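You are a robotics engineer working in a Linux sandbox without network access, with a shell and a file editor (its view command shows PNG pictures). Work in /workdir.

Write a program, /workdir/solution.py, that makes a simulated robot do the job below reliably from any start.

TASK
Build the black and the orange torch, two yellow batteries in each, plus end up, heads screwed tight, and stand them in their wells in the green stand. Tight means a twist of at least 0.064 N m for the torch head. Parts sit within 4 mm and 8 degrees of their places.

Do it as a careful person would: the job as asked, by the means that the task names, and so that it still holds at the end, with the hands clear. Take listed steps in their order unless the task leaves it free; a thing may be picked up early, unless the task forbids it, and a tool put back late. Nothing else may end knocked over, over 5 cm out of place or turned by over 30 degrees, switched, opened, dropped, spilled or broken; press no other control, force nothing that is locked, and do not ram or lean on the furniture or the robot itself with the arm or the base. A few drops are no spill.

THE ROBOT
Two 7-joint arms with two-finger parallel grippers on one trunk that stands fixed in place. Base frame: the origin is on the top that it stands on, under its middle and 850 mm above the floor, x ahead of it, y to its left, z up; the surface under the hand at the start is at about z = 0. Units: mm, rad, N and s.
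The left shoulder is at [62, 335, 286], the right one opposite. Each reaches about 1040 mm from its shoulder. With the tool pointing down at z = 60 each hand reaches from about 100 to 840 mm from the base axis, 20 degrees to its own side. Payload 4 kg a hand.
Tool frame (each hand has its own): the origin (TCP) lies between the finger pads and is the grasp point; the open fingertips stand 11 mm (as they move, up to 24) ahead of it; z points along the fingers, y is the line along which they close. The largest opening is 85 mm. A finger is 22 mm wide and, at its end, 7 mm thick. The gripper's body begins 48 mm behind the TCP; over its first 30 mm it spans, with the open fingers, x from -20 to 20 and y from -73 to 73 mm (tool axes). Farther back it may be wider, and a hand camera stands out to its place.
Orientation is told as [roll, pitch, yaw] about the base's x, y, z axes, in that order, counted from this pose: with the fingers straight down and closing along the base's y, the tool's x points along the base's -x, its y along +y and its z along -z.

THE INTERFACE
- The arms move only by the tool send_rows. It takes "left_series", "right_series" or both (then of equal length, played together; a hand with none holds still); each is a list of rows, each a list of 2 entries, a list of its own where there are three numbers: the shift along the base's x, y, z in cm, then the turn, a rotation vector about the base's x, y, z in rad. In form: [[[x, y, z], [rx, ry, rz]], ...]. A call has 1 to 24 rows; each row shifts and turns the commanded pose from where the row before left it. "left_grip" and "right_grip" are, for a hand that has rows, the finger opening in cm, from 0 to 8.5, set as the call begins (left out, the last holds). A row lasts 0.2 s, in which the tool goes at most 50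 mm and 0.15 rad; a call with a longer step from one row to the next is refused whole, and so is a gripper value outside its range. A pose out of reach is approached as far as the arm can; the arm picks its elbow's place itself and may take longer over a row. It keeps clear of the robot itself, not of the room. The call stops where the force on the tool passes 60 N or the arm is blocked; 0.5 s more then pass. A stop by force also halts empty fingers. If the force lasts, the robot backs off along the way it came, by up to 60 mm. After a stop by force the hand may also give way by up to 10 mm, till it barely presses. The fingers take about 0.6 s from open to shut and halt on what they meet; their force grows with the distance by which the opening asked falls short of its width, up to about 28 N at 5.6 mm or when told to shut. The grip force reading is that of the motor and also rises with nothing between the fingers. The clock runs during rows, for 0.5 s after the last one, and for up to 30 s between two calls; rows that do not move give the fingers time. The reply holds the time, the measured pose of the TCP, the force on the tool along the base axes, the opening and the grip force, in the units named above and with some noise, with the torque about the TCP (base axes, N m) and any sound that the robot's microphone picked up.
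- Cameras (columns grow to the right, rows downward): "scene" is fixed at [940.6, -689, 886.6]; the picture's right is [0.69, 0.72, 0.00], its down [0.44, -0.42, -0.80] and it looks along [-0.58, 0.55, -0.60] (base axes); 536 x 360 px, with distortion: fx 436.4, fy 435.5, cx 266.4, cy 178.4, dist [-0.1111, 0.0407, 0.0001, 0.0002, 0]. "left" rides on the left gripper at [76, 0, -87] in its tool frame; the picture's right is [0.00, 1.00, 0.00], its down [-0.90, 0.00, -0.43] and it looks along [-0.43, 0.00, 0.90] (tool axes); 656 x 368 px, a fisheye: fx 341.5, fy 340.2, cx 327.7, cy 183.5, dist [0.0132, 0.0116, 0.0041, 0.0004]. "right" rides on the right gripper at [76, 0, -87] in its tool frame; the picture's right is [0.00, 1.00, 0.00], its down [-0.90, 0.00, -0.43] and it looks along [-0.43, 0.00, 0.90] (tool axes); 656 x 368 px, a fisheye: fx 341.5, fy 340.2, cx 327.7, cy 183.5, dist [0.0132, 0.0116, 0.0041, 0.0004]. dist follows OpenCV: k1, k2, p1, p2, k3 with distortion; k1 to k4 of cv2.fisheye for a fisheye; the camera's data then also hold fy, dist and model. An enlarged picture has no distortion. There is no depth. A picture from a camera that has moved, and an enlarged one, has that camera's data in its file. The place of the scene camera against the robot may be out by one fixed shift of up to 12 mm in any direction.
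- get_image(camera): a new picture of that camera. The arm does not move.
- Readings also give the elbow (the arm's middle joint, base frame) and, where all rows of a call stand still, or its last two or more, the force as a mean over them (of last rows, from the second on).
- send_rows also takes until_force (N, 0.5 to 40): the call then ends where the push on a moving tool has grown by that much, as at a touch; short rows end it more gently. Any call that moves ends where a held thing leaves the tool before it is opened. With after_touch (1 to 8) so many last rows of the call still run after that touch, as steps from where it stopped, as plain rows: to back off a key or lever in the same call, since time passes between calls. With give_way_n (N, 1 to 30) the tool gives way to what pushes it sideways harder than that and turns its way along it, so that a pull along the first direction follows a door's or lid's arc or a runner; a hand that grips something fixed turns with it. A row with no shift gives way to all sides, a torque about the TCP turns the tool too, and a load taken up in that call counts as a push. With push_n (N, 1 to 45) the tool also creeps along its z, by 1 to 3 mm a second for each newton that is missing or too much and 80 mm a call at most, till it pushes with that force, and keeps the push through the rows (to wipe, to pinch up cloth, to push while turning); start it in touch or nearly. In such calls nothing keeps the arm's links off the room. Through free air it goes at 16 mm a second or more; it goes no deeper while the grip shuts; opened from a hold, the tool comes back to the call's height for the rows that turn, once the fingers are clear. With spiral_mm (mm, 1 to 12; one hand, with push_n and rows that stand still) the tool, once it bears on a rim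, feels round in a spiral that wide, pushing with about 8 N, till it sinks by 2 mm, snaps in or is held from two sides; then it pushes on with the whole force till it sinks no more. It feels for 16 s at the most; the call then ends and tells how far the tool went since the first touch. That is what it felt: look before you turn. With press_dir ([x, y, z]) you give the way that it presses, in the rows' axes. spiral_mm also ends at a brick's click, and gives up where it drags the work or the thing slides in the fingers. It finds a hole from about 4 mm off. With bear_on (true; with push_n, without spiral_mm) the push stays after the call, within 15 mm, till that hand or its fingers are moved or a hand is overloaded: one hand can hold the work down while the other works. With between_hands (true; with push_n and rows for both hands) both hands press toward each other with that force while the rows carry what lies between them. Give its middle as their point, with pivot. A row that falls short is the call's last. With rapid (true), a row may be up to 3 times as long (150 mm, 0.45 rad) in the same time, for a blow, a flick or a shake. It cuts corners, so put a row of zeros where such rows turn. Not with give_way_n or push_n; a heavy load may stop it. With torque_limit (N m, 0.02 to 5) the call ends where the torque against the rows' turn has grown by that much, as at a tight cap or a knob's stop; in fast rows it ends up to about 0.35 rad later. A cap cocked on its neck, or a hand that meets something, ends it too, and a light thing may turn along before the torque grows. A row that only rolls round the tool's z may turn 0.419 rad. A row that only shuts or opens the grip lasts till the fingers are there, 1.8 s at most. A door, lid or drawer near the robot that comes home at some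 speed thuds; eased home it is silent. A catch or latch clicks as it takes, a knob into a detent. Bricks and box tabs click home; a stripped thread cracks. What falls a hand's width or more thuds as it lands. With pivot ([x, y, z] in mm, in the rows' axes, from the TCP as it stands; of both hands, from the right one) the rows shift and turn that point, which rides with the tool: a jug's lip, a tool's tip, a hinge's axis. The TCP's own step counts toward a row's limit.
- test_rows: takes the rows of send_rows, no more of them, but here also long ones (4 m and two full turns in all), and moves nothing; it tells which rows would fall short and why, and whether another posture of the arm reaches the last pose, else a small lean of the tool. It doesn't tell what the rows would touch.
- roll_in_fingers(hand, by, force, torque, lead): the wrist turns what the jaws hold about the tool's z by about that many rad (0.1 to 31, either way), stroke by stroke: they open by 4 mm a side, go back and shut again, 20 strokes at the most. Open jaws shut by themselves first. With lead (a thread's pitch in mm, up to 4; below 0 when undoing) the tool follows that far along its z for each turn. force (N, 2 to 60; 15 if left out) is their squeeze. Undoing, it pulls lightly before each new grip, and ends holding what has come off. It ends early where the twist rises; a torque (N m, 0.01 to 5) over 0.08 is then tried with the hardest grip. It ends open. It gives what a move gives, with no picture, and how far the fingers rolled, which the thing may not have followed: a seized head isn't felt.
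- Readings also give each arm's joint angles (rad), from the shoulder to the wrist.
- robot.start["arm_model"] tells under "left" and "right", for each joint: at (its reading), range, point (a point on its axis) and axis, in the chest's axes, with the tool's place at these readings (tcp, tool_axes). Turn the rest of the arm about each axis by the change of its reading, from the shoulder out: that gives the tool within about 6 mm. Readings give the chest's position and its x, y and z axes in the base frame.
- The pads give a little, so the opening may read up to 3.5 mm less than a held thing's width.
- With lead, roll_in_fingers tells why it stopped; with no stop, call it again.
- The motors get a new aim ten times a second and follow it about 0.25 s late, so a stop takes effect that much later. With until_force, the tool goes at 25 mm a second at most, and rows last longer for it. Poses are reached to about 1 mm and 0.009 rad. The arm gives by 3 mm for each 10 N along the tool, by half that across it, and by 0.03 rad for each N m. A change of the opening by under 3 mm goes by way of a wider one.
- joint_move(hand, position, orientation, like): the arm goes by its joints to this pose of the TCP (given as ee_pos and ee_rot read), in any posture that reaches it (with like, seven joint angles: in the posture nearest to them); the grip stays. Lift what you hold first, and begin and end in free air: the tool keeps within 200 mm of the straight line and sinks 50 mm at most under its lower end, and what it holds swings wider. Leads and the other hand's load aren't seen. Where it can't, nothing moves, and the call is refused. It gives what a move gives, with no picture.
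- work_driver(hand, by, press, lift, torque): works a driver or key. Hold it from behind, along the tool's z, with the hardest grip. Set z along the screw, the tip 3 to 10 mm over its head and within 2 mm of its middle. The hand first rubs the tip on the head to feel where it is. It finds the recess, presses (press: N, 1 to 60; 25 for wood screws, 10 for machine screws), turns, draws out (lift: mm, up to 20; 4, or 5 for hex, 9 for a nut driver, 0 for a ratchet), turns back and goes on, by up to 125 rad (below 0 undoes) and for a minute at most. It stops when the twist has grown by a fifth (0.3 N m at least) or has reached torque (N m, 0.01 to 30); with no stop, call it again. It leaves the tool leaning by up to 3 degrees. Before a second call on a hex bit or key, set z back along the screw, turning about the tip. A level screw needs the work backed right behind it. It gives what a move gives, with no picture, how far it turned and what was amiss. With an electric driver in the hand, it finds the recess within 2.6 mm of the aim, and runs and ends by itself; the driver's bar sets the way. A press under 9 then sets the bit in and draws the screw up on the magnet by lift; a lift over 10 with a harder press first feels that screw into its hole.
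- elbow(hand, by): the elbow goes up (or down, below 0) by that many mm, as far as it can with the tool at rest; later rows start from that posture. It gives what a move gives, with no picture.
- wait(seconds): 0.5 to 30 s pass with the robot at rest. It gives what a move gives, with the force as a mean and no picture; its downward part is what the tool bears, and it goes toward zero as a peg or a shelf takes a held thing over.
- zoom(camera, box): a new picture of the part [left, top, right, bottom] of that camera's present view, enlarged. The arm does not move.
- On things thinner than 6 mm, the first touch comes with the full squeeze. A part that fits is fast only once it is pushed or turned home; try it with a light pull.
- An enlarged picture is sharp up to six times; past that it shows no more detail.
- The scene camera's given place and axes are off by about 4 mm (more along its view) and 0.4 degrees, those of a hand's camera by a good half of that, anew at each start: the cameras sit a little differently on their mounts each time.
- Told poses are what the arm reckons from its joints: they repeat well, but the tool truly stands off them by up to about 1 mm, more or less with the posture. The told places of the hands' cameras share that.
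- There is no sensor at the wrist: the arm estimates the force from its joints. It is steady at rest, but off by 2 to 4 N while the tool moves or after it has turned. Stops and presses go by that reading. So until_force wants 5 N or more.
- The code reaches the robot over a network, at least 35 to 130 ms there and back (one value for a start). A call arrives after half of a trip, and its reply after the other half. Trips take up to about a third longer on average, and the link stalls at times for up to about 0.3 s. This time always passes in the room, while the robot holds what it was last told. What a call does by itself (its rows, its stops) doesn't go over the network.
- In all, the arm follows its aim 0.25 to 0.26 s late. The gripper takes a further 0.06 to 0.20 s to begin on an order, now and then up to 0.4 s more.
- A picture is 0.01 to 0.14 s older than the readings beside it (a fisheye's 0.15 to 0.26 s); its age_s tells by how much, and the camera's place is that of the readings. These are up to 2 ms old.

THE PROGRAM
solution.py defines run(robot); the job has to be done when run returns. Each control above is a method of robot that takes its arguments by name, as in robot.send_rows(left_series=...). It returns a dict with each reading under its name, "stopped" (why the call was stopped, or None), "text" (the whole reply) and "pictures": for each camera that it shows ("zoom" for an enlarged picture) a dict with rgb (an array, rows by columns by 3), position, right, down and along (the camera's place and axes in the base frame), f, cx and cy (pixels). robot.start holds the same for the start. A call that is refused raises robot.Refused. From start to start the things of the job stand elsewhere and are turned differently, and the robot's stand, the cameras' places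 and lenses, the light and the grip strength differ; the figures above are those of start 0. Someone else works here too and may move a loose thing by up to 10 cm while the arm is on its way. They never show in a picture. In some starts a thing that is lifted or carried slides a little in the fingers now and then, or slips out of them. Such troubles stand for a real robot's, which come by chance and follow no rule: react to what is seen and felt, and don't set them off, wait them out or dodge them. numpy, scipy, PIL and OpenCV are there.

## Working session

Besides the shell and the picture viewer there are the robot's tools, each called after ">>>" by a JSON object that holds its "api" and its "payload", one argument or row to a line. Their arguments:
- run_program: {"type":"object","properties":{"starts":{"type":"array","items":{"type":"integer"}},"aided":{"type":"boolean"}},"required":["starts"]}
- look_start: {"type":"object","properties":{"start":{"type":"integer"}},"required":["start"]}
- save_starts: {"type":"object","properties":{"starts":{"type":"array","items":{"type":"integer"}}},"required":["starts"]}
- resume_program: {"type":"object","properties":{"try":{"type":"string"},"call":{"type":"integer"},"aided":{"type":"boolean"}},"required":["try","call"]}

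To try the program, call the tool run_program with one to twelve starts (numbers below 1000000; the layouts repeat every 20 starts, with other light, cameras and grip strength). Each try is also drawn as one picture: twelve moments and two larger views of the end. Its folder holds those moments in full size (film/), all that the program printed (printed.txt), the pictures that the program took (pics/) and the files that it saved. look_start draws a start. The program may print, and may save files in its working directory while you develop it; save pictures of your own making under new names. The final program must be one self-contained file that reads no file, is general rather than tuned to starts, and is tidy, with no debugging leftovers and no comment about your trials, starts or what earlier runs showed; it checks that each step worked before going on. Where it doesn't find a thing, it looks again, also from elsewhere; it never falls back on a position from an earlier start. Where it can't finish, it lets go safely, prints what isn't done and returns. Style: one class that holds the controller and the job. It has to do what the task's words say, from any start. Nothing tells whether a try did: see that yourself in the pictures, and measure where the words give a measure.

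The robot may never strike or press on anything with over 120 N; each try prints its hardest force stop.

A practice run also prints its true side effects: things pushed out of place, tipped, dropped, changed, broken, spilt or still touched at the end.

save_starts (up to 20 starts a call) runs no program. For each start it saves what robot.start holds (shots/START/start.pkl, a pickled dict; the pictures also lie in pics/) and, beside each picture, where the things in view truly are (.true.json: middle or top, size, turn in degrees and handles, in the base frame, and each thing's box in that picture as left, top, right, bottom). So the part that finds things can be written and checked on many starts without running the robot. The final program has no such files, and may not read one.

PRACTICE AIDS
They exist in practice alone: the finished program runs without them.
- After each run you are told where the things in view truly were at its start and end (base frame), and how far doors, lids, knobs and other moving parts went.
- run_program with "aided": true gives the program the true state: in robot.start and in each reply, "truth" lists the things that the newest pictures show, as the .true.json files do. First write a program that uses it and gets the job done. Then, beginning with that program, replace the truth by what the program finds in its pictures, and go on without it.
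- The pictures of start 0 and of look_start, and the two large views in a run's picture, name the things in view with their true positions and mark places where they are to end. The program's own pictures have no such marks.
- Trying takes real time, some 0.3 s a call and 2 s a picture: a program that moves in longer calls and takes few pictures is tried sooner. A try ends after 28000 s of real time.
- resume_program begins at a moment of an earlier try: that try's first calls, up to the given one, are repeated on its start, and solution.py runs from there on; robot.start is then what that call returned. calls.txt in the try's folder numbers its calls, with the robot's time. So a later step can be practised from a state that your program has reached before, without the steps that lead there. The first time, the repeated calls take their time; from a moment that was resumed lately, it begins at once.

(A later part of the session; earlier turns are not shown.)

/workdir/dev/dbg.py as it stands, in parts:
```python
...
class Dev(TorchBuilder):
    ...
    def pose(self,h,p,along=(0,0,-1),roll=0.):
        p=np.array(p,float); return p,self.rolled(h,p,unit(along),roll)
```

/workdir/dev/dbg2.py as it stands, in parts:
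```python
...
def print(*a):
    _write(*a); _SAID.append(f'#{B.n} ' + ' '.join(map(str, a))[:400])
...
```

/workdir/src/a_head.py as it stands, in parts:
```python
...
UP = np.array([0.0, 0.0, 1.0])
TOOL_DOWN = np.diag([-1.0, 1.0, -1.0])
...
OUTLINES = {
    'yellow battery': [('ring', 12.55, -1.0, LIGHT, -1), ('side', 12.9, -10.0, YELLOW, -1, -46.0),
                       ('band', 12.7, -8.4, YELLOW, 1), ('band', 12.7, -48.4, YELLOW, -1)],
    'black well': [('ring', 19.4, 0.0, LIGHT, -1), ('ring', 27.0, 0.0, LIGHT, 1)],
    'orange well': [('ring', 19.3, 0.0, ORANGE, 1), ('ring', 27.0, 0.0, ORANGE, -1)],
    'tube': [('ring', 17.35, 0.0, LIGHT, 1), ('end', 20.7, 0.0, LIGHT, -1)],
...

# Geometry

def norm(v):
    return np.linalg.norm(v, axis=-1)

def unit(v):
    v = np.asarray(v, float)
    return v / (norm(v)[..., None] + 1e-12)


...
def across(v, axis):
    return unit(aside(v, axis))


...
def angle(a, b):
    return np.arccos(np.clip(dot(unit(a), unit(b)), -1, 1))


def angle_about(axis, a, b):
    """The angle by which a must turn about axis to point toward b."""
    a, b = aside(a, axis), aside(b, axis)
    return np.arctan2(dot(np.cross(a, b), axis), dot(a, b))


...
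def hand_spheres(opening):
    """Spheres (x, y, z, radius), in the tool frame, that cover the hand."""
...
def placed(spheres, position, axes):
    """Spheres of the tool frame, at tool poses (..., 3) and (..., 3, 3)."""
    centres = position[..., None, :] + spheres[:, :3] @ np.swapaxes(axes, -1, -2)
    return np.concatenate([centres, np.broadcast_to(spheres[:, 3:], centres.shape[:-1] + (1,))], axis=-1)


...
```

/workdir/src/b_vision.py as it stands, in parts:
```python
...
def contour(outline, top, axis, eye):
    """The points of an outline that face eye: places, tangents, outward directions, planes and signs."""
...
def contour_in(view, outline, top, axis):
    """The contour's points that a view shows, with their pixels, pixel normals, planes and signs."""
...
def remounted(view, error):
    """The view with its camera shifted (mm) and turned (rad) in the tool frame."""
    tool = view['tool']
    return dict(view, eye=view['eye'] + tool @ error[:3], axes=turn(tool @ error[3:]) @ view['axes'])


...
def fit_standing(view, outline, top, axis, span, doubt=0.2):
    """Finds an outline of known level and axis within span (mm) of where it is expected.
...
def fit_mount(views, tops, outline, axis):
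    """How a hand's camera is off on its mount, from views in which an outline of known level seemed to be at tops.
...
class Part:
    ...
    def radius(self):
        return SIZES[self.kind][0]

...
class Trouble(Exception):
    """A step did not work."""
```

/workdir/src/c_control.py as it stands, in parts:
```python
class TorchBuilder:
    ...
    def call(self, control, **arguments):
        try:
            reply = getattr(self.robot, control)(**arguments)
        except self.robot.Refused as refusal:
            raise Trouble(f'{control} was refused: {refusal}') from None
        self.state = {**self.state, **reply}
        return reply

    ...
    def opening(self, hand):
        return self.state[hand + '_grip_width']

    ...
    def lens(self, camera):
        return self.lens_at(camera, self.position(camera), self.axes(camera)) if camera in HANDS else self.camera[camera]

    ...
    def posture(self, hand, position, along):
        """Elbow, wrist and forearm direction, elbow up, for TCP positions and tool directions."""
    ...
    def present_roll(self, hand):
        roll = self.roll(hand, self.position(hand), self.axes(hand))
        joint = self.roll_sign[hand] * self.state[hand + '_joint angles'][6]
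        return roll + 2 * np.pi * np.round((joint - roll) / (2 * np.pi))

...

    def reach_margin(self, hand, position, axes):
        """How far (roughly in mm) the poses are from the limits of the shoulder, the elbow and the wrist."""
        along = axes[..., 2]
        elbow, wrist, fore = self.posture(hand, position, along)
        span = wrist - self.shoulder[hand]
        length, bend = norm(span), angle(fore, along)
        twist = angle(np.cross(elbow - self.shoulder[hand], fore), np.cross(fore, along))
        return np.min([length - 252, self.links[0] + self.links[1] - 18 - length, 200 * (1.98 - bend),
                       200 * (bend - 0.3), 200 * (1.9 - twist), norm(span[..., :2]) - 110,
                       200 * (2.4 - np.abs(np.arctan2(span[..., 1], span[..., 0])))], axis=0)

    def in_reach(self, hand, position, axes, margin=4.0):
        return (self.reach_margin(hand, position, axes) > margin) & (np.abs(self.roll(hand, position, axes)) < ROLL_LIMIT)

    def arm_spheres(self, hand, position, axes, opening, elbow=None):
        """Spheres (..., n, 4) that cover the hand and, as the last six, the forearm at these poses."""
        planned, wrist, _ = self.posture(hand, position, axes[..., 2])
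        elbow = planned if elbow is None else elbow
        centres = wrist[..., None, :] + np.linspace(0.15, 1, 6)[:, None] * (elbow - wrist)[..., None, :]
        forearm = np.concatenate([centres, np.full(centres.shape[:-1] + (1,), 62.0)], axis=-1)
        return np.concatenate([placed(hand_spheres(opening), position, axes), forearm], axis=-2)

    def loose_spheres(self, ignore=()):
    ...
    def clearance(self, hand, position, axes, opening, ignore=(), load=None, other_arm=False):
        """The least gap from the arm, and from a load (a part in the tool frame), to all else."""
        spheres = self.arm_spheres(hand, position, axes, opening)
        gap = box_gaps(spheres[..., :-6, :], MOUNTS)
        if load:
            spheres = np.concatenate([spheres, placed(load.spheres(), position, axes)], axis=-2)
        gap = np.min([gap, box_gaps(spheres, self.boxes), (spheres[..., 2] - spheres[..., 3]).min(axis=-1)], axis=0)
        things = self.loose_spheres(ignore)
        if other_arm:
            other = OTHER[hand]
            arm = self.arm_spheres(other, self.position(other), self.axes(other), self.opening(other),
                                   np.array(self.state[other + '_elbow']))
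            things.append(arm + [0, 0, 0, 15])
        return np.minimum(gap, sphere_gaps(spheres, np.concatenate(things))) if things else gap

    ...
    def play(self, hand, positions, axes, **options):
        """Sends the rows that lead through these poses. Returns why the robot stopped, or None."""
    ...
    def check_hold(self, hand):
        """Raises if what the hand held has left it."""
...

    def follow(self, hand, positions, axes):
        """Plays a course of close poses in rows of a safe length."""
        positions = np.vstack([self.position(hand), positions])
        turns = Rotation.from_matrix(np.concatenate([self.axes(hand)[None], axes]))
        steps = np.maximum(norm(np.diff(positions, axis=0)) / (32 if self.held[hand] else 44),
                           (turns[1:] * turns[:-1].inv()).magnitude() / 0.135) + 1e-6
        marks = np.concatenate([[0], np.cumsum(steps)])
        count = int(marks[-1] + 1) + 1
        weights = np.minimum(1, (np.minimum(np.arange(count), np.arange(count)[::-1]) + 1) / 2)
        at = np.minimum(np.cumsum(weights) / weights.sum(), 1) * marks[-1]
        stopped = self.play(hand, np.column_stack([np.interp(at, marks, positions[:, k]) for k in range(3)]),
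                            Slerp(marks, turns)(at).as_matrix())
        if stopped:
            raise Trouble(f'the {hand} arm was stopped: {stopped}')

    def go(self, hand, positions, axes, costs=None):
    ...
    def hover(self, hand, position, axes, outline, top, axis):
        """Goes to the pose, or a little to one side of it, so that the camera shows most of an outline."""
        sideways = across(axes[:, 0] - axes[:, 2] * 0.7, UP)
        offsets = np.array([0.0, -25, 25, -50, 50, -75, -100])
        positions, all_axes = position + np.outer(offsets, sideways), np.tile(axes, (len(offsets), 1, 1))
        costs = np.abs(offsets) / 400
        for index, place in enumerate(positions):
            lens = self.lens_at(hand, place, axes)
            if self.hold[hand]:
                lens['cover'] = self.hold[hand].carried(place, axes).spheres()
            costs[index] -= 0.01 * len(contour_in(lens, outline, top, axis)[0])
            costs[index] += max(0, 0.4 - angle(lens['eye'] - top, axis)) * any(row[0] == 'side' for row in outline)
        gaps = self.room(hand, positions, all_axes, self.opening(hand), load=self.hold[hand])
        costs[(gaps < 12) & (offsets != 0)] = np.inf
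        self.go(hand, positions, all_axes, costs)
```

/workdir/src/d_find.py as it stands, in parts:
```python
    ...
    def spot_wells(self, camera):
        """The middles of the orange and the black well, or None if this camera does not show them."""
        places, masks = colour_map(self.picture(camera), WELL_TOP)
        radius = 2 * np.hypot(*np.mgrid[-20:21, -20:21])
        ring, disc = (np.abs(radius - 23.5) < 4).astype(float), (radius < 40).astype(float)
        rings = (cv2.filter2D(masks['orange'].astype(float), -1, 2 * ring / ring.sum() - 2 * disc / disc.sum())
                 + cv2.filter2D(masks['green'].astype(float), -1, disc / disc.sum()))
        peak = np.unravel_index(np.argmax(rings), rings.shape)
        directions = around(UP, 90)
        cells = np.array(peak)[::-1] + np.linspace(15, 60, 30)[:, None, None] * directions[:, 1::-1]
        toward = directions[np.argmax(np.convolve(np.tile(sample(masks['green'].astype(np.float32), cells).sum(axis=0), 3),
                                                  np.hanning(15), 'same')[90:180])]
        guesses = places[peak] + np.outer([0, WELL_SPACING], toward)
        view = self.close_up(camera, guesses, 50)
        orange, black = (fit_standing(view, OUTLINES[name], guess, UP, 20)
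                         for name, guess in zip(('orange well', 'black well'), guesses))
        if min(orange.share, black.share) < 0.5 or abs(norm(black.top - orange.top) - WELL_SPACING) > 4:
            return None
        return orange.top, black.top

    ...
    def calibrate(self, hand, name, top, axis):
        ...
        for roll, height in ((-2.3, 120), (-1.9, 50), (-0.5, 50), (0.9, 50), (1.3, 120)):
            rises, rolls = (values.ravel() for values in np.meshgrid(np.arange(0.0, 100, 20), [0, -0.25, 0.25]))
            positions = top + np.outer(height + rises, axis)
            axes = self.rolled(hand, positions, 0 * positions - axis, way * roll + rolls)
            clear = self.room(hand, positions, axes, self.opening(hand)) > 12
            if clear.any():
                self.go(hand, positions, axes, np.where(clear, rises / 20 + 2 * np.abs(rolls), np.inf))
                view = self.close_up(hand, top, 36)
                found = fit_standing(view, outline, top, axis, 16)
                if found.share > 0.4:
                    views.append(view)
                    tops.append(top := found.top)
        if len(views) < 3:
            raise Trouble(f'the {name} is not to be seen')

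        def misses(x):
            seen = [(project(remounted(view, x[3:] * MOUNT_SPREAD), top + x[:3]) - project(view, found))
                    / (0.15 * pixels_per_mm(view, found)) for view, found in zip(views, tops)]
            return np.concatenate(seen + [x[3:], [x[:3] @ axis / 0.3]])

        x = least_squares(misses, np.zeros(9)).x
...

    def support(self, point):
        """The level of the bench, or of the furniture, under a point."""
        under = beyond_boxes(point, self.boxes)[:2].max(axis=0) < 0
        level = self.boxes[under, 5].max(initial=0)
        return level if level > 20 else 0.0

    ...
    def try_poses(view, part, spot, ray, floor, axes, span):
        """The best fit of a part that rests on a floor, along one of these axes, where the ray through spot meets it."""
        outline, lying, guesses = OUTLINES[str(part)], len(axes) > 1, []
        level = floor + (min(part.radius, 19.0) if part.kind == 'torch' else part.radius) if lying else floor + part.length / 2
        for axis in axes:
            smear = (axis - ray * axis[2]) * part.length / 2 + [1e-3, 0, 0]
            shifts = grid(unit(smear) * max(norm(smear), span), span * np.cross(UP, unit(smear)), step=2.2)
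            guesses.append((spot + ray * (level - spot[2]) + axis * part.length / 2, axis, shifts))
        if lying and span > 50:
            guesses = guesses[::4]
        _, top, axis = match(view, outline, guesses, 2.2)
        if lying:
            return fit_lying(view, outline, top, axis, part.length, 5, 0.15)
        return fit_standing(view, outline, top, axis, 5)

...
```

```bash
cd /workdir && cat dev/r1.py; echo ------; cat dev/dbg2.py; echo ------; cat dev/r0.py; echo -----; cat mk.sh mkdev.sh mockall.sh; echo -----; cat dev/mock.py; echo ----; cat dev/t10.py; nproc; free -g
```

```text
def ideal(b, hand, position, axes):
    along, sign = axes[:, 2], b.roll_sign[hand]
    elbow, wrist, fore = b.posture(hand, position, along)
    upper, out = unit(elbow - b.shoulder[hand]), across(wrist - b.shoulder[hand], UP)
    twist = angle_about(fore, np.cross(upper, fore), np.cross(fore, along))
    return np.array([-sign * np.arctan2(out[1], out[0]), np.arctan2(upper @ out, upper[2]), 0, angle(upper, fore),
                     sign * twist, angle(fore, along), sign * b.roll(hand, position, axes)])
def run(robot):
    b = begin(robot)
    def reset(h, p=None, a=None):
        p = b.position(h) if p is None else p; a = b.axes(h) if a is None else a
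        like = ideal(b, h, p, a)
        log('like', like)
        try:
            r = b.call('joint_move', hand=h, position=p.tolist(), orientation=Rotation.from_matrix(a @ TOOL_DOWN).as_euler('xyz').tolist(), like=like.tolist())
            log('   got', np.array(b.state[h + '_joint angles']), 'miss', b.position(h) - p, round(Rotation.from_matrix(a @ b.axes(h).T).magnitude(), 4))
        except Trouble as t: pass
    try:
        for h in HANDS: reset(h)
        b.find_stand()
        for h in HANDS: reset(h)
        b.park('right')
        reset('right')
        top, axis = b.tube.top + 14 * b.tube.axis, b.tube.axis
        for i, (roll, height) in enumerate(((-2.3, 120), (-1.9, 50), (-0.5, 50), (0.9, 50), (2.3, 35), (0, 50))):
            p = top + height * axis
            b.go('left', p, b.rolled('left', p, -axis, roll))
            if i % 2: b.call('elbow', hand='left', by=200)
            reset('left')
        log('pure roll')
        for k in range(2):
            b.call('send_rows', left_series=[[[0, 0, 0], (b.axes('left')[:, 2] * 0.4).tolist()]] * 4)
        log('joint moves')
        for p, roll in (([250, 100, 330.], 0), ([250, -150, 300.], -2), ([200, -50, 150.], 1), ([200, 250, 330.], 0)):
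            p = np.array(p); reset('left', p, b.rolled('left', p, -UP, roll))
    except Exception:
        _print(traceback.format_exc())
    finish()
------


# ---- development only ----
import pickle, time as _time, traceback, os
np.set_printoptions(precision=2, suppress=True, linewidth=200)
B = None
class _P(pickle.Pickler):
    def persistent_id(self, o): return o.__name__ if o is Part or o is Seat else None
class _U(pickle.Unpickler):
    def persistent_load(self, n): return globals()[n]
_print = print; _LOG = []; _SAID = []
def _write(*a):
    if not _LOG: _LOG.append(open('log.txt', 'w'))
    _print(*a, file=_LOG[0], flush=True)
def print(*a):
    _write(*a); _SAID.append(f'#{B.n} ' + ' '.join(map(str, a))[:400])
def log(*a):
    _write(f'#{B.n} t{B.state.get("clock", 0):.0f}', *a)
def draw(view, outline, top, axis, im=None, col=(255, 0, 255)):
    im = view['rgb'].copy() if im is None else im
    for p in contour_in(view, outline, top, axis)[1]:
        cv2.circle(im, (int(p[0] * 16), int(p[1] * 16)), 16, col, -1, cv2.LINE_AA, 4)
    return im
_fit = fit; FITS = []
def fit(views, outline, top, axis, *a, **k):
    f = _fit(views, outline, top, axis, *a, **k)
    name = next(n for n, o in OUTLINES.items() if o is outline)
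    if not B.quiet or f.share > .45:
        log(f'      fit {name} top {f.top} axis {f.axis.round(3)} share {f.share:.2f} n {f.count}')
        B.k += 1; FITS.append((B.n, name, f.top, f.axis, f.share, len(views)))
        im = draw(views[0], outline, f.top, f.axis)
        cv2.putText(im, f'{B.n} {name} {f.share:.2f}', (5, 25), 0, .8, (255, 0, 0), 2)
        cv2.imwrite(f'f{B.n:03d}_{B.k:03d}.jpg', im[..., ::-1])
    return f
class Dev(TorchBuilder):
    n = 0; k = 0; quiet = False; verbose = True; nest_level = 0
    def call(self, control, **a):
        self.n += 1
        try:
            r = super().call(control, **a)
        except Trouble as t:
            log('REFUSED', control, t); raise
        l = self.state
        if 'truth' in r and control in ('zoom', 'get_image'):
            self.truths[self.n] = r['truth']
        if control not in ('zoom', 'get_image'):
            for h in [h for h in HANDS if h + '_series' in a or a.get('hand') == h] or HANDS:
                log(f"        {control[:4]} {h[0]} n{len(a.get(h+'_series',[]))} p{l[h+'_ee_pos']} F{l[h+'_wrist_force']} w{l[h+'_grip_width']} g{l[h+'_grasp_force']} e{norm(self.posture(h,self.position(h),self.axes(h)[:,2])[0]-l[h+'_elbow']):.0f} q{np.round(l[h+'_joint angles'],1).tolist() if len(a.get(h+'_series',[0]*9))>3 else ''}",
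                    {k: v for k, v in a.items() if 'series' not in k and k not in ('hand', 'press_dir', 'position', 'orientation', 'like')} or '', ('STOP ' + l['stopped']) if l['stopped'] else '')
            ex = [x for x in r['text'].split('\n') if not x.startswith(('clock', 'left_', 'right_', 'chest', 'left joints allow', 'right joints allow', 'stopped'))]
            ex = [x for x in ex if not x.startswith('hardest')]
            if ex: log('        >>', ex)
            if any('leant' in x or 'struck' in x for x in ex): print(ex)
        return r
    def make_view(self, camera, picture):
        v = super().make_view(camera, picture)
        self.views[self.n] = {k: x for k, x in v.items() if k not in ('planes', 'rgb')}
        if self.n: cv2.imwrite(f'v{self.n:03d}.png', v['rgb'][..., ::-1])
        return v
    def recognise(self, *a):
        self.quiet = True
        try: return super().recognise(*a)
        finally: self.quiet = False
    def snap(self, tag):
        d = {k: v for k, v in self.__dict__.items() if k not in ('robot', 'views', 'truths')}
        d['state'] = {k: v for k, v in d['state'].items() if k != 'pictures'}
        d['camera'] = {c: {k: x for k, x in v.items() if k != 'planes'} for c, v in d['camera'].items()}
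        with open(f's{self.n:03d}_{tag}.pkl', 'wb') as f: _P(f).dump(d)
def _short(x):
    if isinstance(x, Part): return f'<{x} {x.top} {x.axis}>'
    if isinstance(x, Seat): return f'<seat {x.outline} {x.top}>'
    if isinstance(x, Grasp): return f'<grasp {x.hand} {x.position} z{x.axes[:,2]} x{x.axes[:,0]} o{x.opening} {x.direct}>'
    if isinstance(x, Fit): return f'<fit {x.top} {x.axis.round(3)} {x.share:.2f} m{x.mount.round(4)}>'
    if isinstance(x, (list, tuple)): return '[' + ' '.join(map(_short, x[:8])) + ']'
    if isinstance(x, dict) or callable(x): return '.'
    if isinstance(x, np.ndarray): return str(x) if x.size < 4 else '..'
    return f'{x:.2f}' if isinstance(x, float) else str(x)
def _wrap(name, snap=False):
    inner = getattr(Dev, name)
    def f(self, *a, **k):
        if snap: self.snap(name)
        log(' ' * self.nest_level + name, *map(_short, a)); self.nest_level += 1
        try:
            r = inner(self, *a, **k)
            if r is not None: log(' ' * self.nest_level + '=', _short(r))
            if name == 'gauge': log(' ' * self.nest_level + 'hold', _short(self.hold[a[0]]), self.hold[a[0]].key)
            if name == 'examine': log(' ' * self.nest_level + 'key', a[1].key)
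            if name == 'calibrate': log('camera', self.camera[a[0]]['eye'])
            return r
        finally: self.nest_level -= 1
    setattr(Dev, name, f)
for _n in ('mount_barrel', 'load_batteries', 'fit_head', 'stand', 'bring'): _wrap(_n, True)
for _n in ('spot_wells calibrate search recognise examine sits count_batteries gauge plan_grasp take pick hand_over lower '
           'feel_in insert set_down screw withdraw').split(): _wrap(_n)
def begin(robot, snap=None):
    global B
    Dev.views = {}; Dev.truths = {}
    if snap:
        B = Dev.__new__(Dev); B.__dict__.update(_U(open(snap, 'rb')).load()); B.robot = robot; B.nest_level = 0
        B.state = {**B.state, **robot.start}
    else:
        B = Dev(robot)
    return B
def finish():
    pickle.dump((B.views, B.truths, FITS), open('views.pkl', 'wb'))
    log('END cpu', round(_time.process_time()))
    _print('\n'.join(x[:90] if len(_SAID) > 4 and 'Traceback' not in x else x for x in (_SAID if len(_SAID) < 9 else _SAID[:5] + _SAID[-3:])))
------
def run(robot):
    b = begin(robot)
    try:
        b.work()
    except Exception:
        print(traceback.format_exc())
    finish()
-----
cat src/a_head.py src/b_vision.py src/c_control.py src/d_find.py src/e_job.py > core.py
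cat core.py src/f_run.py > final.py
sh mk.sh; cat core.py dev/dbg2.py dev/${1:-r0}.py > solution.py; python3 -c "import solution"
export OMP_NUM_THREADS=1 OPENBLAS_NUM_THREADS=1; (python3 dev/mock.py 0 1 2 3 4 5 6 7 8 9 > /tmp/m1.txt 2>&1 & python3 dev/mock.py 10 11 12 13 14 15 16 17 18 19 > /tmp/m2.txt 2>&1; wait); cat /tmp/m1.txt /tmp/m2.txt | grep -v "^Both" | uniq -c | cut -c1-220
-----
"""kinematic stand-in: checks that the planners find ways on all layouts"""
import sys,pickle,json,time; sys.path.insert(0,'.')
from core import *
import core,warnings; warnings.simplefilter('ignore')
def truth(s):
    seen={}
    for c in ['scene','left','right']:
        for t in json.load(open(f'shots/{s}/pics/000_{c}.true.json'))['things']:
            seen[(t['name'],tuple(t.get('centre',[])))]=t
    return list(seen.values())
OFF=[(0,0),(50,-100),(50,-150),(0,0),(50,-50),(0,0),(0,0),(50,-100),(0,0),(0,100),(50,50),(0,0),(50,-50),(50,-50),(0,-50),(50,0),(50,-100),(50,-100),(50,-50),(0,0)]
class Rob:
    Refused=ValueError
    def __init__(s,n): s.start=pickle.load(open(f'shots/{n}/start.pkl','rb')); s.t=0; s.n=0
    def send_rows(s,**a):
        b=s.b; out={'stopped':None}; s.n+=1
        for h in HANDS:
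            if h+'_series' not in a: continue
            p,R=b.position(h),b.axes(h); q=b.present_roll(h)
            for sh,ro in a[h+'_series']:
                assert norm(np.array(sh))<=5 and norm(np.array(ro))<=.15,(sh,ro)
                p=p+np.array(sh)*10; R=turn(ro)@R; s.t+=.2
                r=b.roll(h,p,R); q=r+2*np.pi*np.round((q-r)/2/np.pi)
                m=b.reach_margin(h,p,R)
                if s.n>4 and (m<-8 or abs(q)>2.95): print('   !! reach',h,p.round(),round(m),round(q,2))
            s.t+=.6
            out[h+'_ee_pos']=p; out[h+'_ee_rot']=Rotation.from_matrix(R@TOOL_DOWN.T).as_euler('xyz')
            out[h+'_joint angles']=[0]*6+[q*b.roll_sign[h]]; out[h+'_elbow']=b.posture(h,p,R[:,2])[0]
            if h+'_grip' in a: out[h+'_grip_width']=a[h+'_grip']*10; s.t+=.8
        return out
    def roll_in_fingers(s,**a):
        s.k=getattr(s,'k',0)+1; s.t+=20
        return {'fingers rolled':5.6 if s.k%2 else .03,'stopped':'twist'}
    def wait(s,**a): return {'stopped':None}
class M(TorchBuilder):
    log=True
    def __init__(s,n,rng=None):
        r=Rob(n); super().__init__(r); r.b=s; s.n=n; s.rng=rng; s.carries=0; s.notes=[]
    def spot_wells(s,c):
        o=np.array([*OFF[s.n],0]); return np.array([395.5,-268,40])+o,np.array([395.5,-184,40])+o
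    def search(s,wanted):
        T=truth(s.n); it=s.lookouts(None); [next(it) for _ in range(4)]
        bs=[t['centre'] for t in T if t['name']=='long life battery']
        while len(bs)<4: bs.append([150,60*len(bs)-120,25]); s.notes.append('fake battery')
        for p in wanted:
            if p.kind=='battery': c=bs.pop()
            elif p.kind=='barrel': c=([t['centre'] for t in T if t['name']=='torch barrel' and t['tilt']<3]+[[200,-50,0]])[0]
            else: c=([t['centre'] for t in T if t['name']=='torch head' and t['centre'][2]<20]+[[150,-150,0]])[0]
            p.top=np.array([c[0],c[1],p.length],float)
    def close_up(s,*a): return None
    def examine(s,h,p):
        if p.kind=='barrel' and p.key is None: p.key=around(UP,12)[s.n%12]
    def gauge(s,h): return True
    def count_batteries(s,barrel):
        s.vantage(barrel.top,barrel.axis[None],170); barrel.cnt=getattr(barrel,'cnt',0)+1; return barrel.cnt
    def calibrate(s,hand,name,top,axis):
        try: super().calibrate(hand,name,top,axis)
        except (TypeError,AttributeError): pass
        return Fit(top,axis,1,100,None),[None]
    def take(s,h,part,pose):
        s.state[h+'_grip_width']=2*part.radius; g=s.grip; s.grip=lambda *a:None
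        r=super().take(h,part,pose); del s.grip; s.carries+=1
        a=s.hold[h].axis; s.notes.append(f"{str(part)[0]}{part.kind[:3]}:{h[0]}{np.degrees(np.arctan2(-a[0],-a[2])):.0f}"); return r
    def lower(s,h,seat,depth): return super().lower(h,seat,min(depth,seat.depth))
    def set_down(s,h,seat=None): super().set_down(h,seat); s.notes.append('(down)')
class V(dict): pass
core.fit_standing=lambda v,o,top,axis,span: Fit(top,axis,1,100,None)
core.fit=lambda v,o,top,axis,*a,**k: Fit(top,axis,1,100,np.zeros(6))
core.match=lambda v,o,g,b:(1,g[0][0],g[0][1])
core.find_tab=lambda v,top,axis: across(np.array([-1,-.15,0]),axis)
M.close_up=lambda s,c,*a: {}
def cal(s,hand,name,top,axis):
    try: TorchBuilder.calibrate(s,hand,name,top,axis)
    except KeyError: pass
    return Fit(top,axis,1,100,None),[None]
M.calibrate=cal
if __name__=='__main__':
    for n in map(int,sys.argv[1:]):
        t=time.time(); b=M(n); b.work(); print(n,OFF[n],'sim %.0f'%b.robot.t,'calls',b.robot.n,'cpu %.0f'%(time.time()-t),b.carries,' '.join(b.notes),flush=True)
----
from off import *
import glob,os
for d in sorted(glob.glob('/workdir/runs/014_*')):
    k=os.path.basename(d); r=Run(k)
    for name in ('orange well','black rim'):
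        fs=[f for f in r.fits if f[1]==name and f[5]==1 and norm(r.views[f[0]]['eye']-f[2])<260][:5]
        if len(fs)<5: continue
        vs=[r.view(f[0]) for f in fs]; a=fs[0][3]; t=fs[0][2].copy()
        t=t+a*((40 if 'well' in name else 222.26)-t[2])/a[2]
        res=[fit_standing(v,OUTLINES[name],t,a,16,5) for v in vs]
        f=fit_mount(vs,[x.top for x in res],OUTLINES[name],a)
        eye=(remounted(vs[0],f.mount)['eye']-vs[0]['tcp'])@vs[0]['tool']
        old=[x for x in r.fits if x[1]==name and x[5]>1]
        print(k[4:],name,[round(x.share,2) for x in res],f.top,f'{f.share:.2f}',f'(old {old[0][4]:.2f})' if old else '',f.mount[:3],(f.mount[3:]*1000).round(),eye)
2
               total        used        free      shared  buff/cache   available
Mem:               3           0           3           0           0           3
Swap:              0           0           0
```

```bash
cd /workdir && cat dev/off.py; cat lg.sh st.sh; ls; ls tries 2>/dev/null | head -40
```

```text
import sys,pickle,glob; sys.path.insert(0,'/workdir')
from core import *
np.set_printoptions(precision=2,suppress=True,linewidth=200)
class Run:
    def __init__(s,k):
        s.d=glob.glob(f'/workdir/runs/{k}*')[0]; x=pickle.load(open(s.d+'/views.pkl','rb')); s.views,s.truths=x[:2]; s.fits=x[2] if len(x)>2 else []
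    def view(s,n):
        rgb=cv2.imread(f'{s.d}/v{n:03d}.png')[...,::-1].copy(); return dict(s.views[n],rgb=rgb,planes=colour_planes(rgb))
def rows(views,outline,top,axis,reach=1.2):
    out=[]
    for row in outline:
        m=[];st=[]
        for v in views:
            if len(contour_in(v,[row],top,axis)[0])==0: continue
            p,n,f,s=edge_points(v,[row],top,axis,reach); m+=list(dot(f-project(v,p),n)/pixels_per_mm(v,top)); st+=list(s)
        m=np.array(m); out.append(f'{row[0]}{row[1]}@{row[2]}: n{len(m)} '+(f'{np.median(m):+.2f} ±{np.median(abs(m-np.median(m))):.2f} s{np.median(st):.2f}' if len(m) else ''))
    return ' | '.join(out)
def draw(view,outline,top,axis,im=None,col=(255,0,255)):
    im=view['rgb'].copy() if im is None else im
    for p in contour_in(view,outline,top,axis)[1]: cv2.circle(im,(int(p[0]*16),int(p[1]*16)),16,col,-1,cv2.LINE_AA,4)
    return im
def sheet(ims,cols,size=500,name='/workdir/v/m.png'):
    ims=[cv2.resize(i,(size,size*i.shape[0]//i.shape[1]),interpolation=cv2.INTER_AREA) for i in ims]; ims=[np.pad(i,((0,size-i.shape[0]),(0,0),(0,0))) for i in ims]; ims+=[0*ims[0]]*(-len(ims)%cols)
    cv2.imwrite(name,np.vstack([np.hstack(ims[i:i+cols]) for i in range(0,len(ims),cols)])[...,::-1])
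# lg.sh run [from] [to] : log without motion lines
f=$(ls -d runs/$1*)/log.txt
[ -f $f ] || f=$(dirname $f)/printed.txt
awk -v a=${2:-0} -v b=${3:-99999} '{ if (substr($1,1,1)=="#") n=substr($1,2)+0; if (n>=a && n<=b) print }' $f
# st.sh run [from] [to]: step lines only
sh lg.sh $1 $2 $3 | grep -v '^#[0-9]* t[0-9]*         ' | cut -c1-170
core.py
dev
final.py
lg.sh
mk.sh
mk2.sh
mkdev.sh
mockall.sh
mont.py
pics
runs
shots
solution.py
src
st.sh
start0
tl.py
v
```

```bash
cd /workdir && cp -r src src_bak1 && python3 - <<'EOF'
import re
def sub(path, old, new, n=1):
    s=open(path).read()
    assert s.count(old)>=1, (path, old)
    assert n!=1 or s.count(old)==1, (path, old, s.count(old))
    open(path,'w').write(s.replace(old,new))
C='src/c_control.py'; D='src/d_find.py'; E='src/e_job.py'; Bv='src/b_vision.py'
# posture
sub(C,'''    def reach_margin(self, hand, position, axes):''','''    def planned_joints(self, hand):
        """The joint angles with which the arm would have its elbow up at the present pose."""
        position, along, sign = self.position(hand), self.axes(hand)[:, 2], self.roll_sign[hand]
        elbow, wrist, fore = self.posture(hand, position, along)
        upper, out = unit(elbow - self.shoulder[hand]), across(wrist - self.shoulder[hand], UP)
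        twist = angle_about(fore, np.cross(upper, fore), np.cross(fore, along))
        return np.array([-sign * np.arctan2(out[1], out[0]), np.arctan2(upper @ out, upper[2]), 0, angle(upper, fore),
                         sign * twist, angle(fore, along), sign * self.present_roll(hand)])

    def reach_margin(self, hand, position, axes):''')
sub(C,'''        """Spheres (..., n, 4) that cover the hand and, as the last six, the forearm at these poses."""
        planned, wrist, _ = self.posture(hand, position, axes[..., 2])
        elbow = planned if elbow is None else elbow
        centres = wrist[..., None, :] + np.linspace(0.15, 1, 6)[:, None] * (elbow - wrist)[..., None, :]
        forearm = np.concatenate([centres, np.full(centres.shape[:-1] + (1,), 62.0)], axis=-1)
        return np.concatenate([placed(hand_spheres(opening), position, axes), forearm], axis=-2)
''','''        """Spheres (..., n, 4) that cover the hand and, as the last ones, the arm's links at these poses."""
        planned, wrist, _ = self.posture(hand, position, axes[..., 2])
        joints = np.stack(np.broadcast_arrays(wrist, planned if elbow is None else elbow, self.shoulder[hand]), axis=-2)
        centres = ARM[:, :3] @ joints
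        links = np.concatenate([centres, np.broadcast_to(ARM[:, 3:], centres.shape[:-1] + (1,))], axis=-1)
        return np.concatenate([placed(hand_spheres(opening), position, axes), links], axis=-2)
''')
sub(C,'spheres[..., :-6, :]','spheres[..., :-len(ARM), :]')
sub('src/a_head.py','''

# Geometry
''','''
# Spheres that cover an arm's links: the shares of wrist, elbow and shoulder in the centre, and the radius.
ARM = np.array([(0.85, 0.15, 0, 62), (0.68, 0.32, 0, 62), (0.51, 0.49, 0, 64), (0.34, 0.66, 0, 68), (0.17, 0.83, 0, 72),
                (0, 1, 0, 76), (0, 0.82, 0.18, 74), (0, 0.64, 0.36, 72), (0, 0.46, 0.54, 72)])


# Geometry
''')
sub(C,'''        stopped = self.play(hand, np.column_stack([np.interp(at, marks, positions[:, k]) for k in range(3)]),
                            Slerp(marks, turns)(at).as_matrix())
        if stopped:
            raise Trouble(f'the {hand} arm was stopped: {stopped}')
''','''        self.straighten(hand)
        for stretch in np.array_split(at, count // 13 + 1):
            stopped = self.play(hand, np.column_stack([np.interp(stretch, marks, positions[:, k]) for k in range(3)]),
                                Slerp(marks, turns)(stretch).as_matrix())
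            if stopped:
                raise Trouble(f'the {hand} arm was stopped: {stopped}')
            self.straighten(hand)
''')
sub(C,'''    def follow(self, hand, positions, axes):''','''    def straighten(self, hand):
        """Brings the elbow up again where it has drifted aside, if the tool has room to sway as it does so."""
        position, axes, joints = self.position(hand), self.axes(hand), self.planned_joints(hand)
        drift = np.abs(joints - self.state[hand + '_joint angles']).max()
        if drift < 0.35 or not self.in_reach(hand, position, axes, margin=0):
            return
        if self.clearance(hand, position, axes, self.opening(hand), load=self.hold[hand], other_arm=True) > 8 + 45 * drift ** 2:
            try:
                self.call('joint_move', hand=hand, position=position.tolist(), like=joints.tolist(),
                          orientation=Rotation.from_matrix(axes @ TOOL_DOWN).as_euler('xyz').tolist())
            except Trouble as trouble:
                print(trouble)
            self.check_hold(hand)

    def follow(self, hand, positions, axes):''')
sub(C,'''            costs[index] -= 0.01 * len(contour_in(lens, outline, top, axis)[0])
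            costs[index] += max(0, 0.4 - angle(lens['eye'] - top, axis)) * any(row[0] == 'side' for row in outline)
''','''            whole = len(contour(outline, top, axis, lens['eye'])[0])
            costs[index] -= 1.5 * len(contour_in(lens, outline, top, axis)[0]) / max(whole, 100)
            costs[index] += 2 * max(0, 0.4 - angle(lens['eye'] - top, axis)) * any(row[0] == 'side' for row in outline)
''')
# calibrate
s=open(D).read()
i=s.index("        if len(views) < 3:"); j=s.index("    def support(self")
s=s[:i]+'''        found = fit_mount(views, tops, outline, axis) if len(views) >= 3 else None
        if found is None or found.share < 0.5:
            raise Trouble(f'the {name} is not to be seen')
        self.camera[hand] = remounted(dict(self.camera[hand], tool=np.eye(3)), found.mount)
        return found, [remounted(view, found.mount) for view in views]

'''+s[j:]
open(D,'w').write(s)
sub(D,"found = fit_standing(view, outline, top, axis, 16)\n                if found.share > 0.4","found = fit_standing(view, outline, top, axis, 16, doubt=5)\n                if found.share > 0.4")
sub(D,"fit_standing(view, OUTLINES[name], guess, UP, 20)","fit_standing(view, OUTLINES[name], guess, UP, 20, doubt=4)")
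sub(D,"return fit_standing(view, outline, top, axis, 5)","return fit_standing(view, outline, top, axis, 5, doubt=3)")
EOF
sh mk.sh; sh lg.sh 014_start42 | grep -n "insert\|lower\|feel_in\|did not" | head -60; sh st.sh 014_start46 | sed -n 1,140p | cut -c1-150 | tail -70
```

```text
96:#55 t68   insert left <seat black rim [392.33 113.33 222.14]>
105:#60 t74    lower left <seat black rim [392.13 113.41 222.15]> 24.00
109:#62 t77    feel_in left <seat black rim [392.13 113.41 222.15]>
136:#75 t103   insert left <seat black rim [392.76 112.45 222.08]>
147:#82 t112    lower left <seat black rim [393.03 112.16 222.03]> 24.00
192:#109 t154   insert right <seat black rim [393.   112.13 222.06]>
201:#114 t161    lower right <seat black rim [392.58 112.34 222.21]> 8.90
248:#137 t231   insert right <seat black well [ 446.75 -332.34   40.1 ]>
259:#144 t239    lower right <seat black well [ 444.63 -332.12   40.19]> 35.50
289:#159 t262   insert right <seat tube [391.32 115.02 208.28]>
299:#165 t269    lower right <seat tube [390.43 115.89 208.62]> 95.00
329:#180 t299   insert right <seat orange rim [391.36 113.64 222.46]>
340:#187 t307    lower right <seat orange rim [392.42 111.98 222.22]> 24.00
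344:#189 t310    feel_in right <seat orange rim [392.42 111.98 222.22]>
372:#203 t344   insert left <seat orange rim [392.11 112.9  222.43]>
383:#210 t353    lower left <seat orange rim [392.47 112.64 222.4 ]> 24.00
412:#224 t373   insert left <seat orange rim [391.71 112.68 222.42]>
421:#229 t379    lower left <seat orange rim [391.72 112.8  222.42]> 8.90
469:#253 t468   insert right <seat orange well [ 444.92 -416.55   41.67]>
479:#259 t477    lower right <seat orange well [ 444.38 -416.09   41.65]> 35.50
#56 t60    take left <yellow battery [268.88 -30.15  49.95] [ 0. -0.  1.]> <yellow battery [268.88 -30.15  49.95] [ 0. -0.  1.]>
#57 t62     = True
#58 t63   insert left <seat black rim [343.08 263.3  221.7 ]>
#59 t66    gauge left
#60 t66       fit yellow battery top [305.16 191.6  307.28] axis [ 0.08 -0.1   0.99] share 0.98 n 98
#60 t66     = True
#60 t66     hold <yellow battery [0.45 0.17 1.54] [ 0.02 -0.   -1.  ]> None
#61 t66       fit black rim top [343.24 263.47 221.68] axis [ 0.07 -0.12  0.99] share 0.99 n 139
#63 t68    lower left <seat black rim [343.24 263.47 221.68]> 24.00
#65 t71     = -0.60
#65 t71    feel_in left <seat black rim [343.24 263.47 221.68]>
#68 t82   count_batteries <black barrel [343.08 263.3  221.7 ] [ 0.07 -0.12  0.99]>
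#70 t84       fit black rim top [343.38 261.66 221.43] axis [ 0.07 -0.12  0.99] share 0.90 n 139
#70 t84    = 1
#70 t84  bring <yellow battery [316.87 -91.63  49.98] [-0.  0.  1.]> <seat black rim [343.38 261.66 221.43]> .
#70 t84   pick <yellow battery [316.87 -91.63  49.98] [-0.  0.  1.]> <seat black rim [343.38 261.66 221.43]>
#70 t84    plan_grasp <yellow battery [316.87 -91.63  49.98] [-0.  0.  1.]> <seat black rim [343.38 261.66 221.43]>
#70 t84     = <grasp left [316.86 -91.63  50.98] z[ 0. -0. -1.] x[ 0.71  0.71 -0.  ] o46.0 True>
#72 t88    examine left <yellow battery [316.87 -91.63  49.98] [-0.  0.  1.]>
#73 t88       fit yellow battery top [312.77 -94.53  49.96] axis [0. 0. 1.] share 0.92 n 149
#73 t88     key None
#73 t88    plan_grasp <yellow battery [312.77 -94.53  49.96] [-0.  0.  1.]> <seat black rim [343.38 261.66 221.43]>
#73 t88     = <grasp left [312.77 -94.52  50.96] z[ 0. -0. -1.] x[ 0.5   0.87 -0.  ] o46.0 True>
#78 t94    take left <yellow battery [312.77 -94.53  49.96] [-0.  0.  1.]> <yellow battery [312.77 -94.53  49.96] [-0.  0.  1.]>
#79 t95     = True
#80 t96   insert left <seat black rim [343.38 261.66 221.43]>
#81 t100    gauge left
#82 t100       fit yellow battery top [346.07 176.27 307.42] axis [ 0.07 -0.1   0.99] share 0.96 n 97
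#82 t100     = True
#82 t100     hold <yellow battery [-0.32  0.18  1.55] [ 0.02 -0.   -1.  ]> None
#83 t100       fit black rim top [344.24 262.98 221.53] axis [ 0.07 -0.12  0.99] share 0.86 n 139
#85 t102    lower left <seat black rim [344.24 262.98 221.53]> 24.00
#87 t105     = -0.17
#87 t105    feel_in left <seat black rim [344.24 262.98 221.53]>
#90 t118   count_batteries <black barrel [343.38 261.66 221.43] [ 0.07 -0.12  0.99]>
#92 t119       fit black rim top [343.83 263.55 221.59] axis [ 0.07 -0.12  0.99] share 0.99 n 139
#92 t119    = 2
#92 t119 fit_head black
#92 t119  bring <black head [323.03 179.53  36.  ] [-0. -0. -1.]> <seat black rim [343.83 263.55 221.59]> .
#92 t119   pick <black head [323.03 179.53  36.  ] [-0. -0. -1.]> <seat black rim [343.83 263.55 221.59]>
#92 t119    plan_grasp <black head [323.03 179.53  36.  ] [-0. -0. -1.]> <seat black rim [343.83 263.55 221.59]>
#92 t119     = <grasp left [323.03 179.53  67.34] z[-0.13  0.22 -0.97] x[ 0.48 -0.84 -0.26] o62.6 False>
#94 t124    examine left <black head [323.03 179.53  36.  ] [-0. -0. -1.]>
#95 t124       fit black head top [323.87 176.01  35.86] axis [ 0. -0. -1.] share 0.79 n 252
#95 t124     key None
#95 t124    plan_grasp <black head [323.87 176.01  35.86] [-0. -0. -1.]> <seat black rim [343.83 263.55 221.59]>
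#95 t124     = <grasp left [323.87 176.01  67.2 ] z[-0.13  0.22 -0.97] x[ 0.48 -0.84 -0.26] o62.6 False>
#98 t129    take left <black head [323.87 176.01  35.86] [-0. -0. -1.]> <black head [323.87 176.01  35.86] [-0. -0. -1.]>
#99 t130     = True
#100 t132   hand_over left
#106 t145       fit black head top [380.35 -66.71 259.85] axis [ 0.01 -1.    0.01] share 0.89 n 189
#110 t150    take right <black head [323.87 176.01  35.86] [-0. -0. -1.]> <black head [380.35 -66.71 259.85] [ 0.01 -1.    0.01]>
#111 t152     = True
#114 t157   insert right <seat black rim [343.83 263.55 221.59]>
#115 t163    gauge right
#116 t163       fit black head top [335.56 277.65 288.91] axis [ 0.06 -0.1   0.99] share 0.91 n 121
#116 t163     = True
#116 t163     hold <black head [-0.69 -0.06 -2.33] [-0.02 -0.   -1.  ]> None
#117 t163       fit black rim top [342.29 263.61 221.66] axis [ 0.07 -0.12  0.99] share 0.83 n 108
#121 t167    lower right <seat black rim [342.29 263.61 221.66]> 8.90
#122 t169     = 7.33
#124 t171   sits <black head [323.87 176.01  35.86] [-0. -0. -1.]> <seat black rim [342.29 263.61 221.66]> 7.40
#126 t173       fit black lens top [343.72 260.14 243.92] axis [ 0.07 -0.12  0.99] share 0.99 n 151
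#126 t173    = True
#126 t173  screw <black head [343.72 260.14 243.92] [ 0.07 -0.12  0.99]> <seat black rim [342.29 263.61 221.66]>
#126 t173   plan_grasp <black head [343.72 260.14 243.92] [ 0.07 -0.12  0.99]> None
#126 t173    = <grasp right [343.66 260.23 243.18] z[-0.07  0.12 -0.99] x[ 0.71 -0.7  -0.13] o62.6 True>
#128 t175   examine right <black head [343.72 260.14 243.92] [ 0.07 -0.12  0.99]>
#129 t175       fit black lens top [342.68 260.53 244.01] axis [ 0.07 -0.12  0.99] share 0.93 n 153
#129 t175    key None
```

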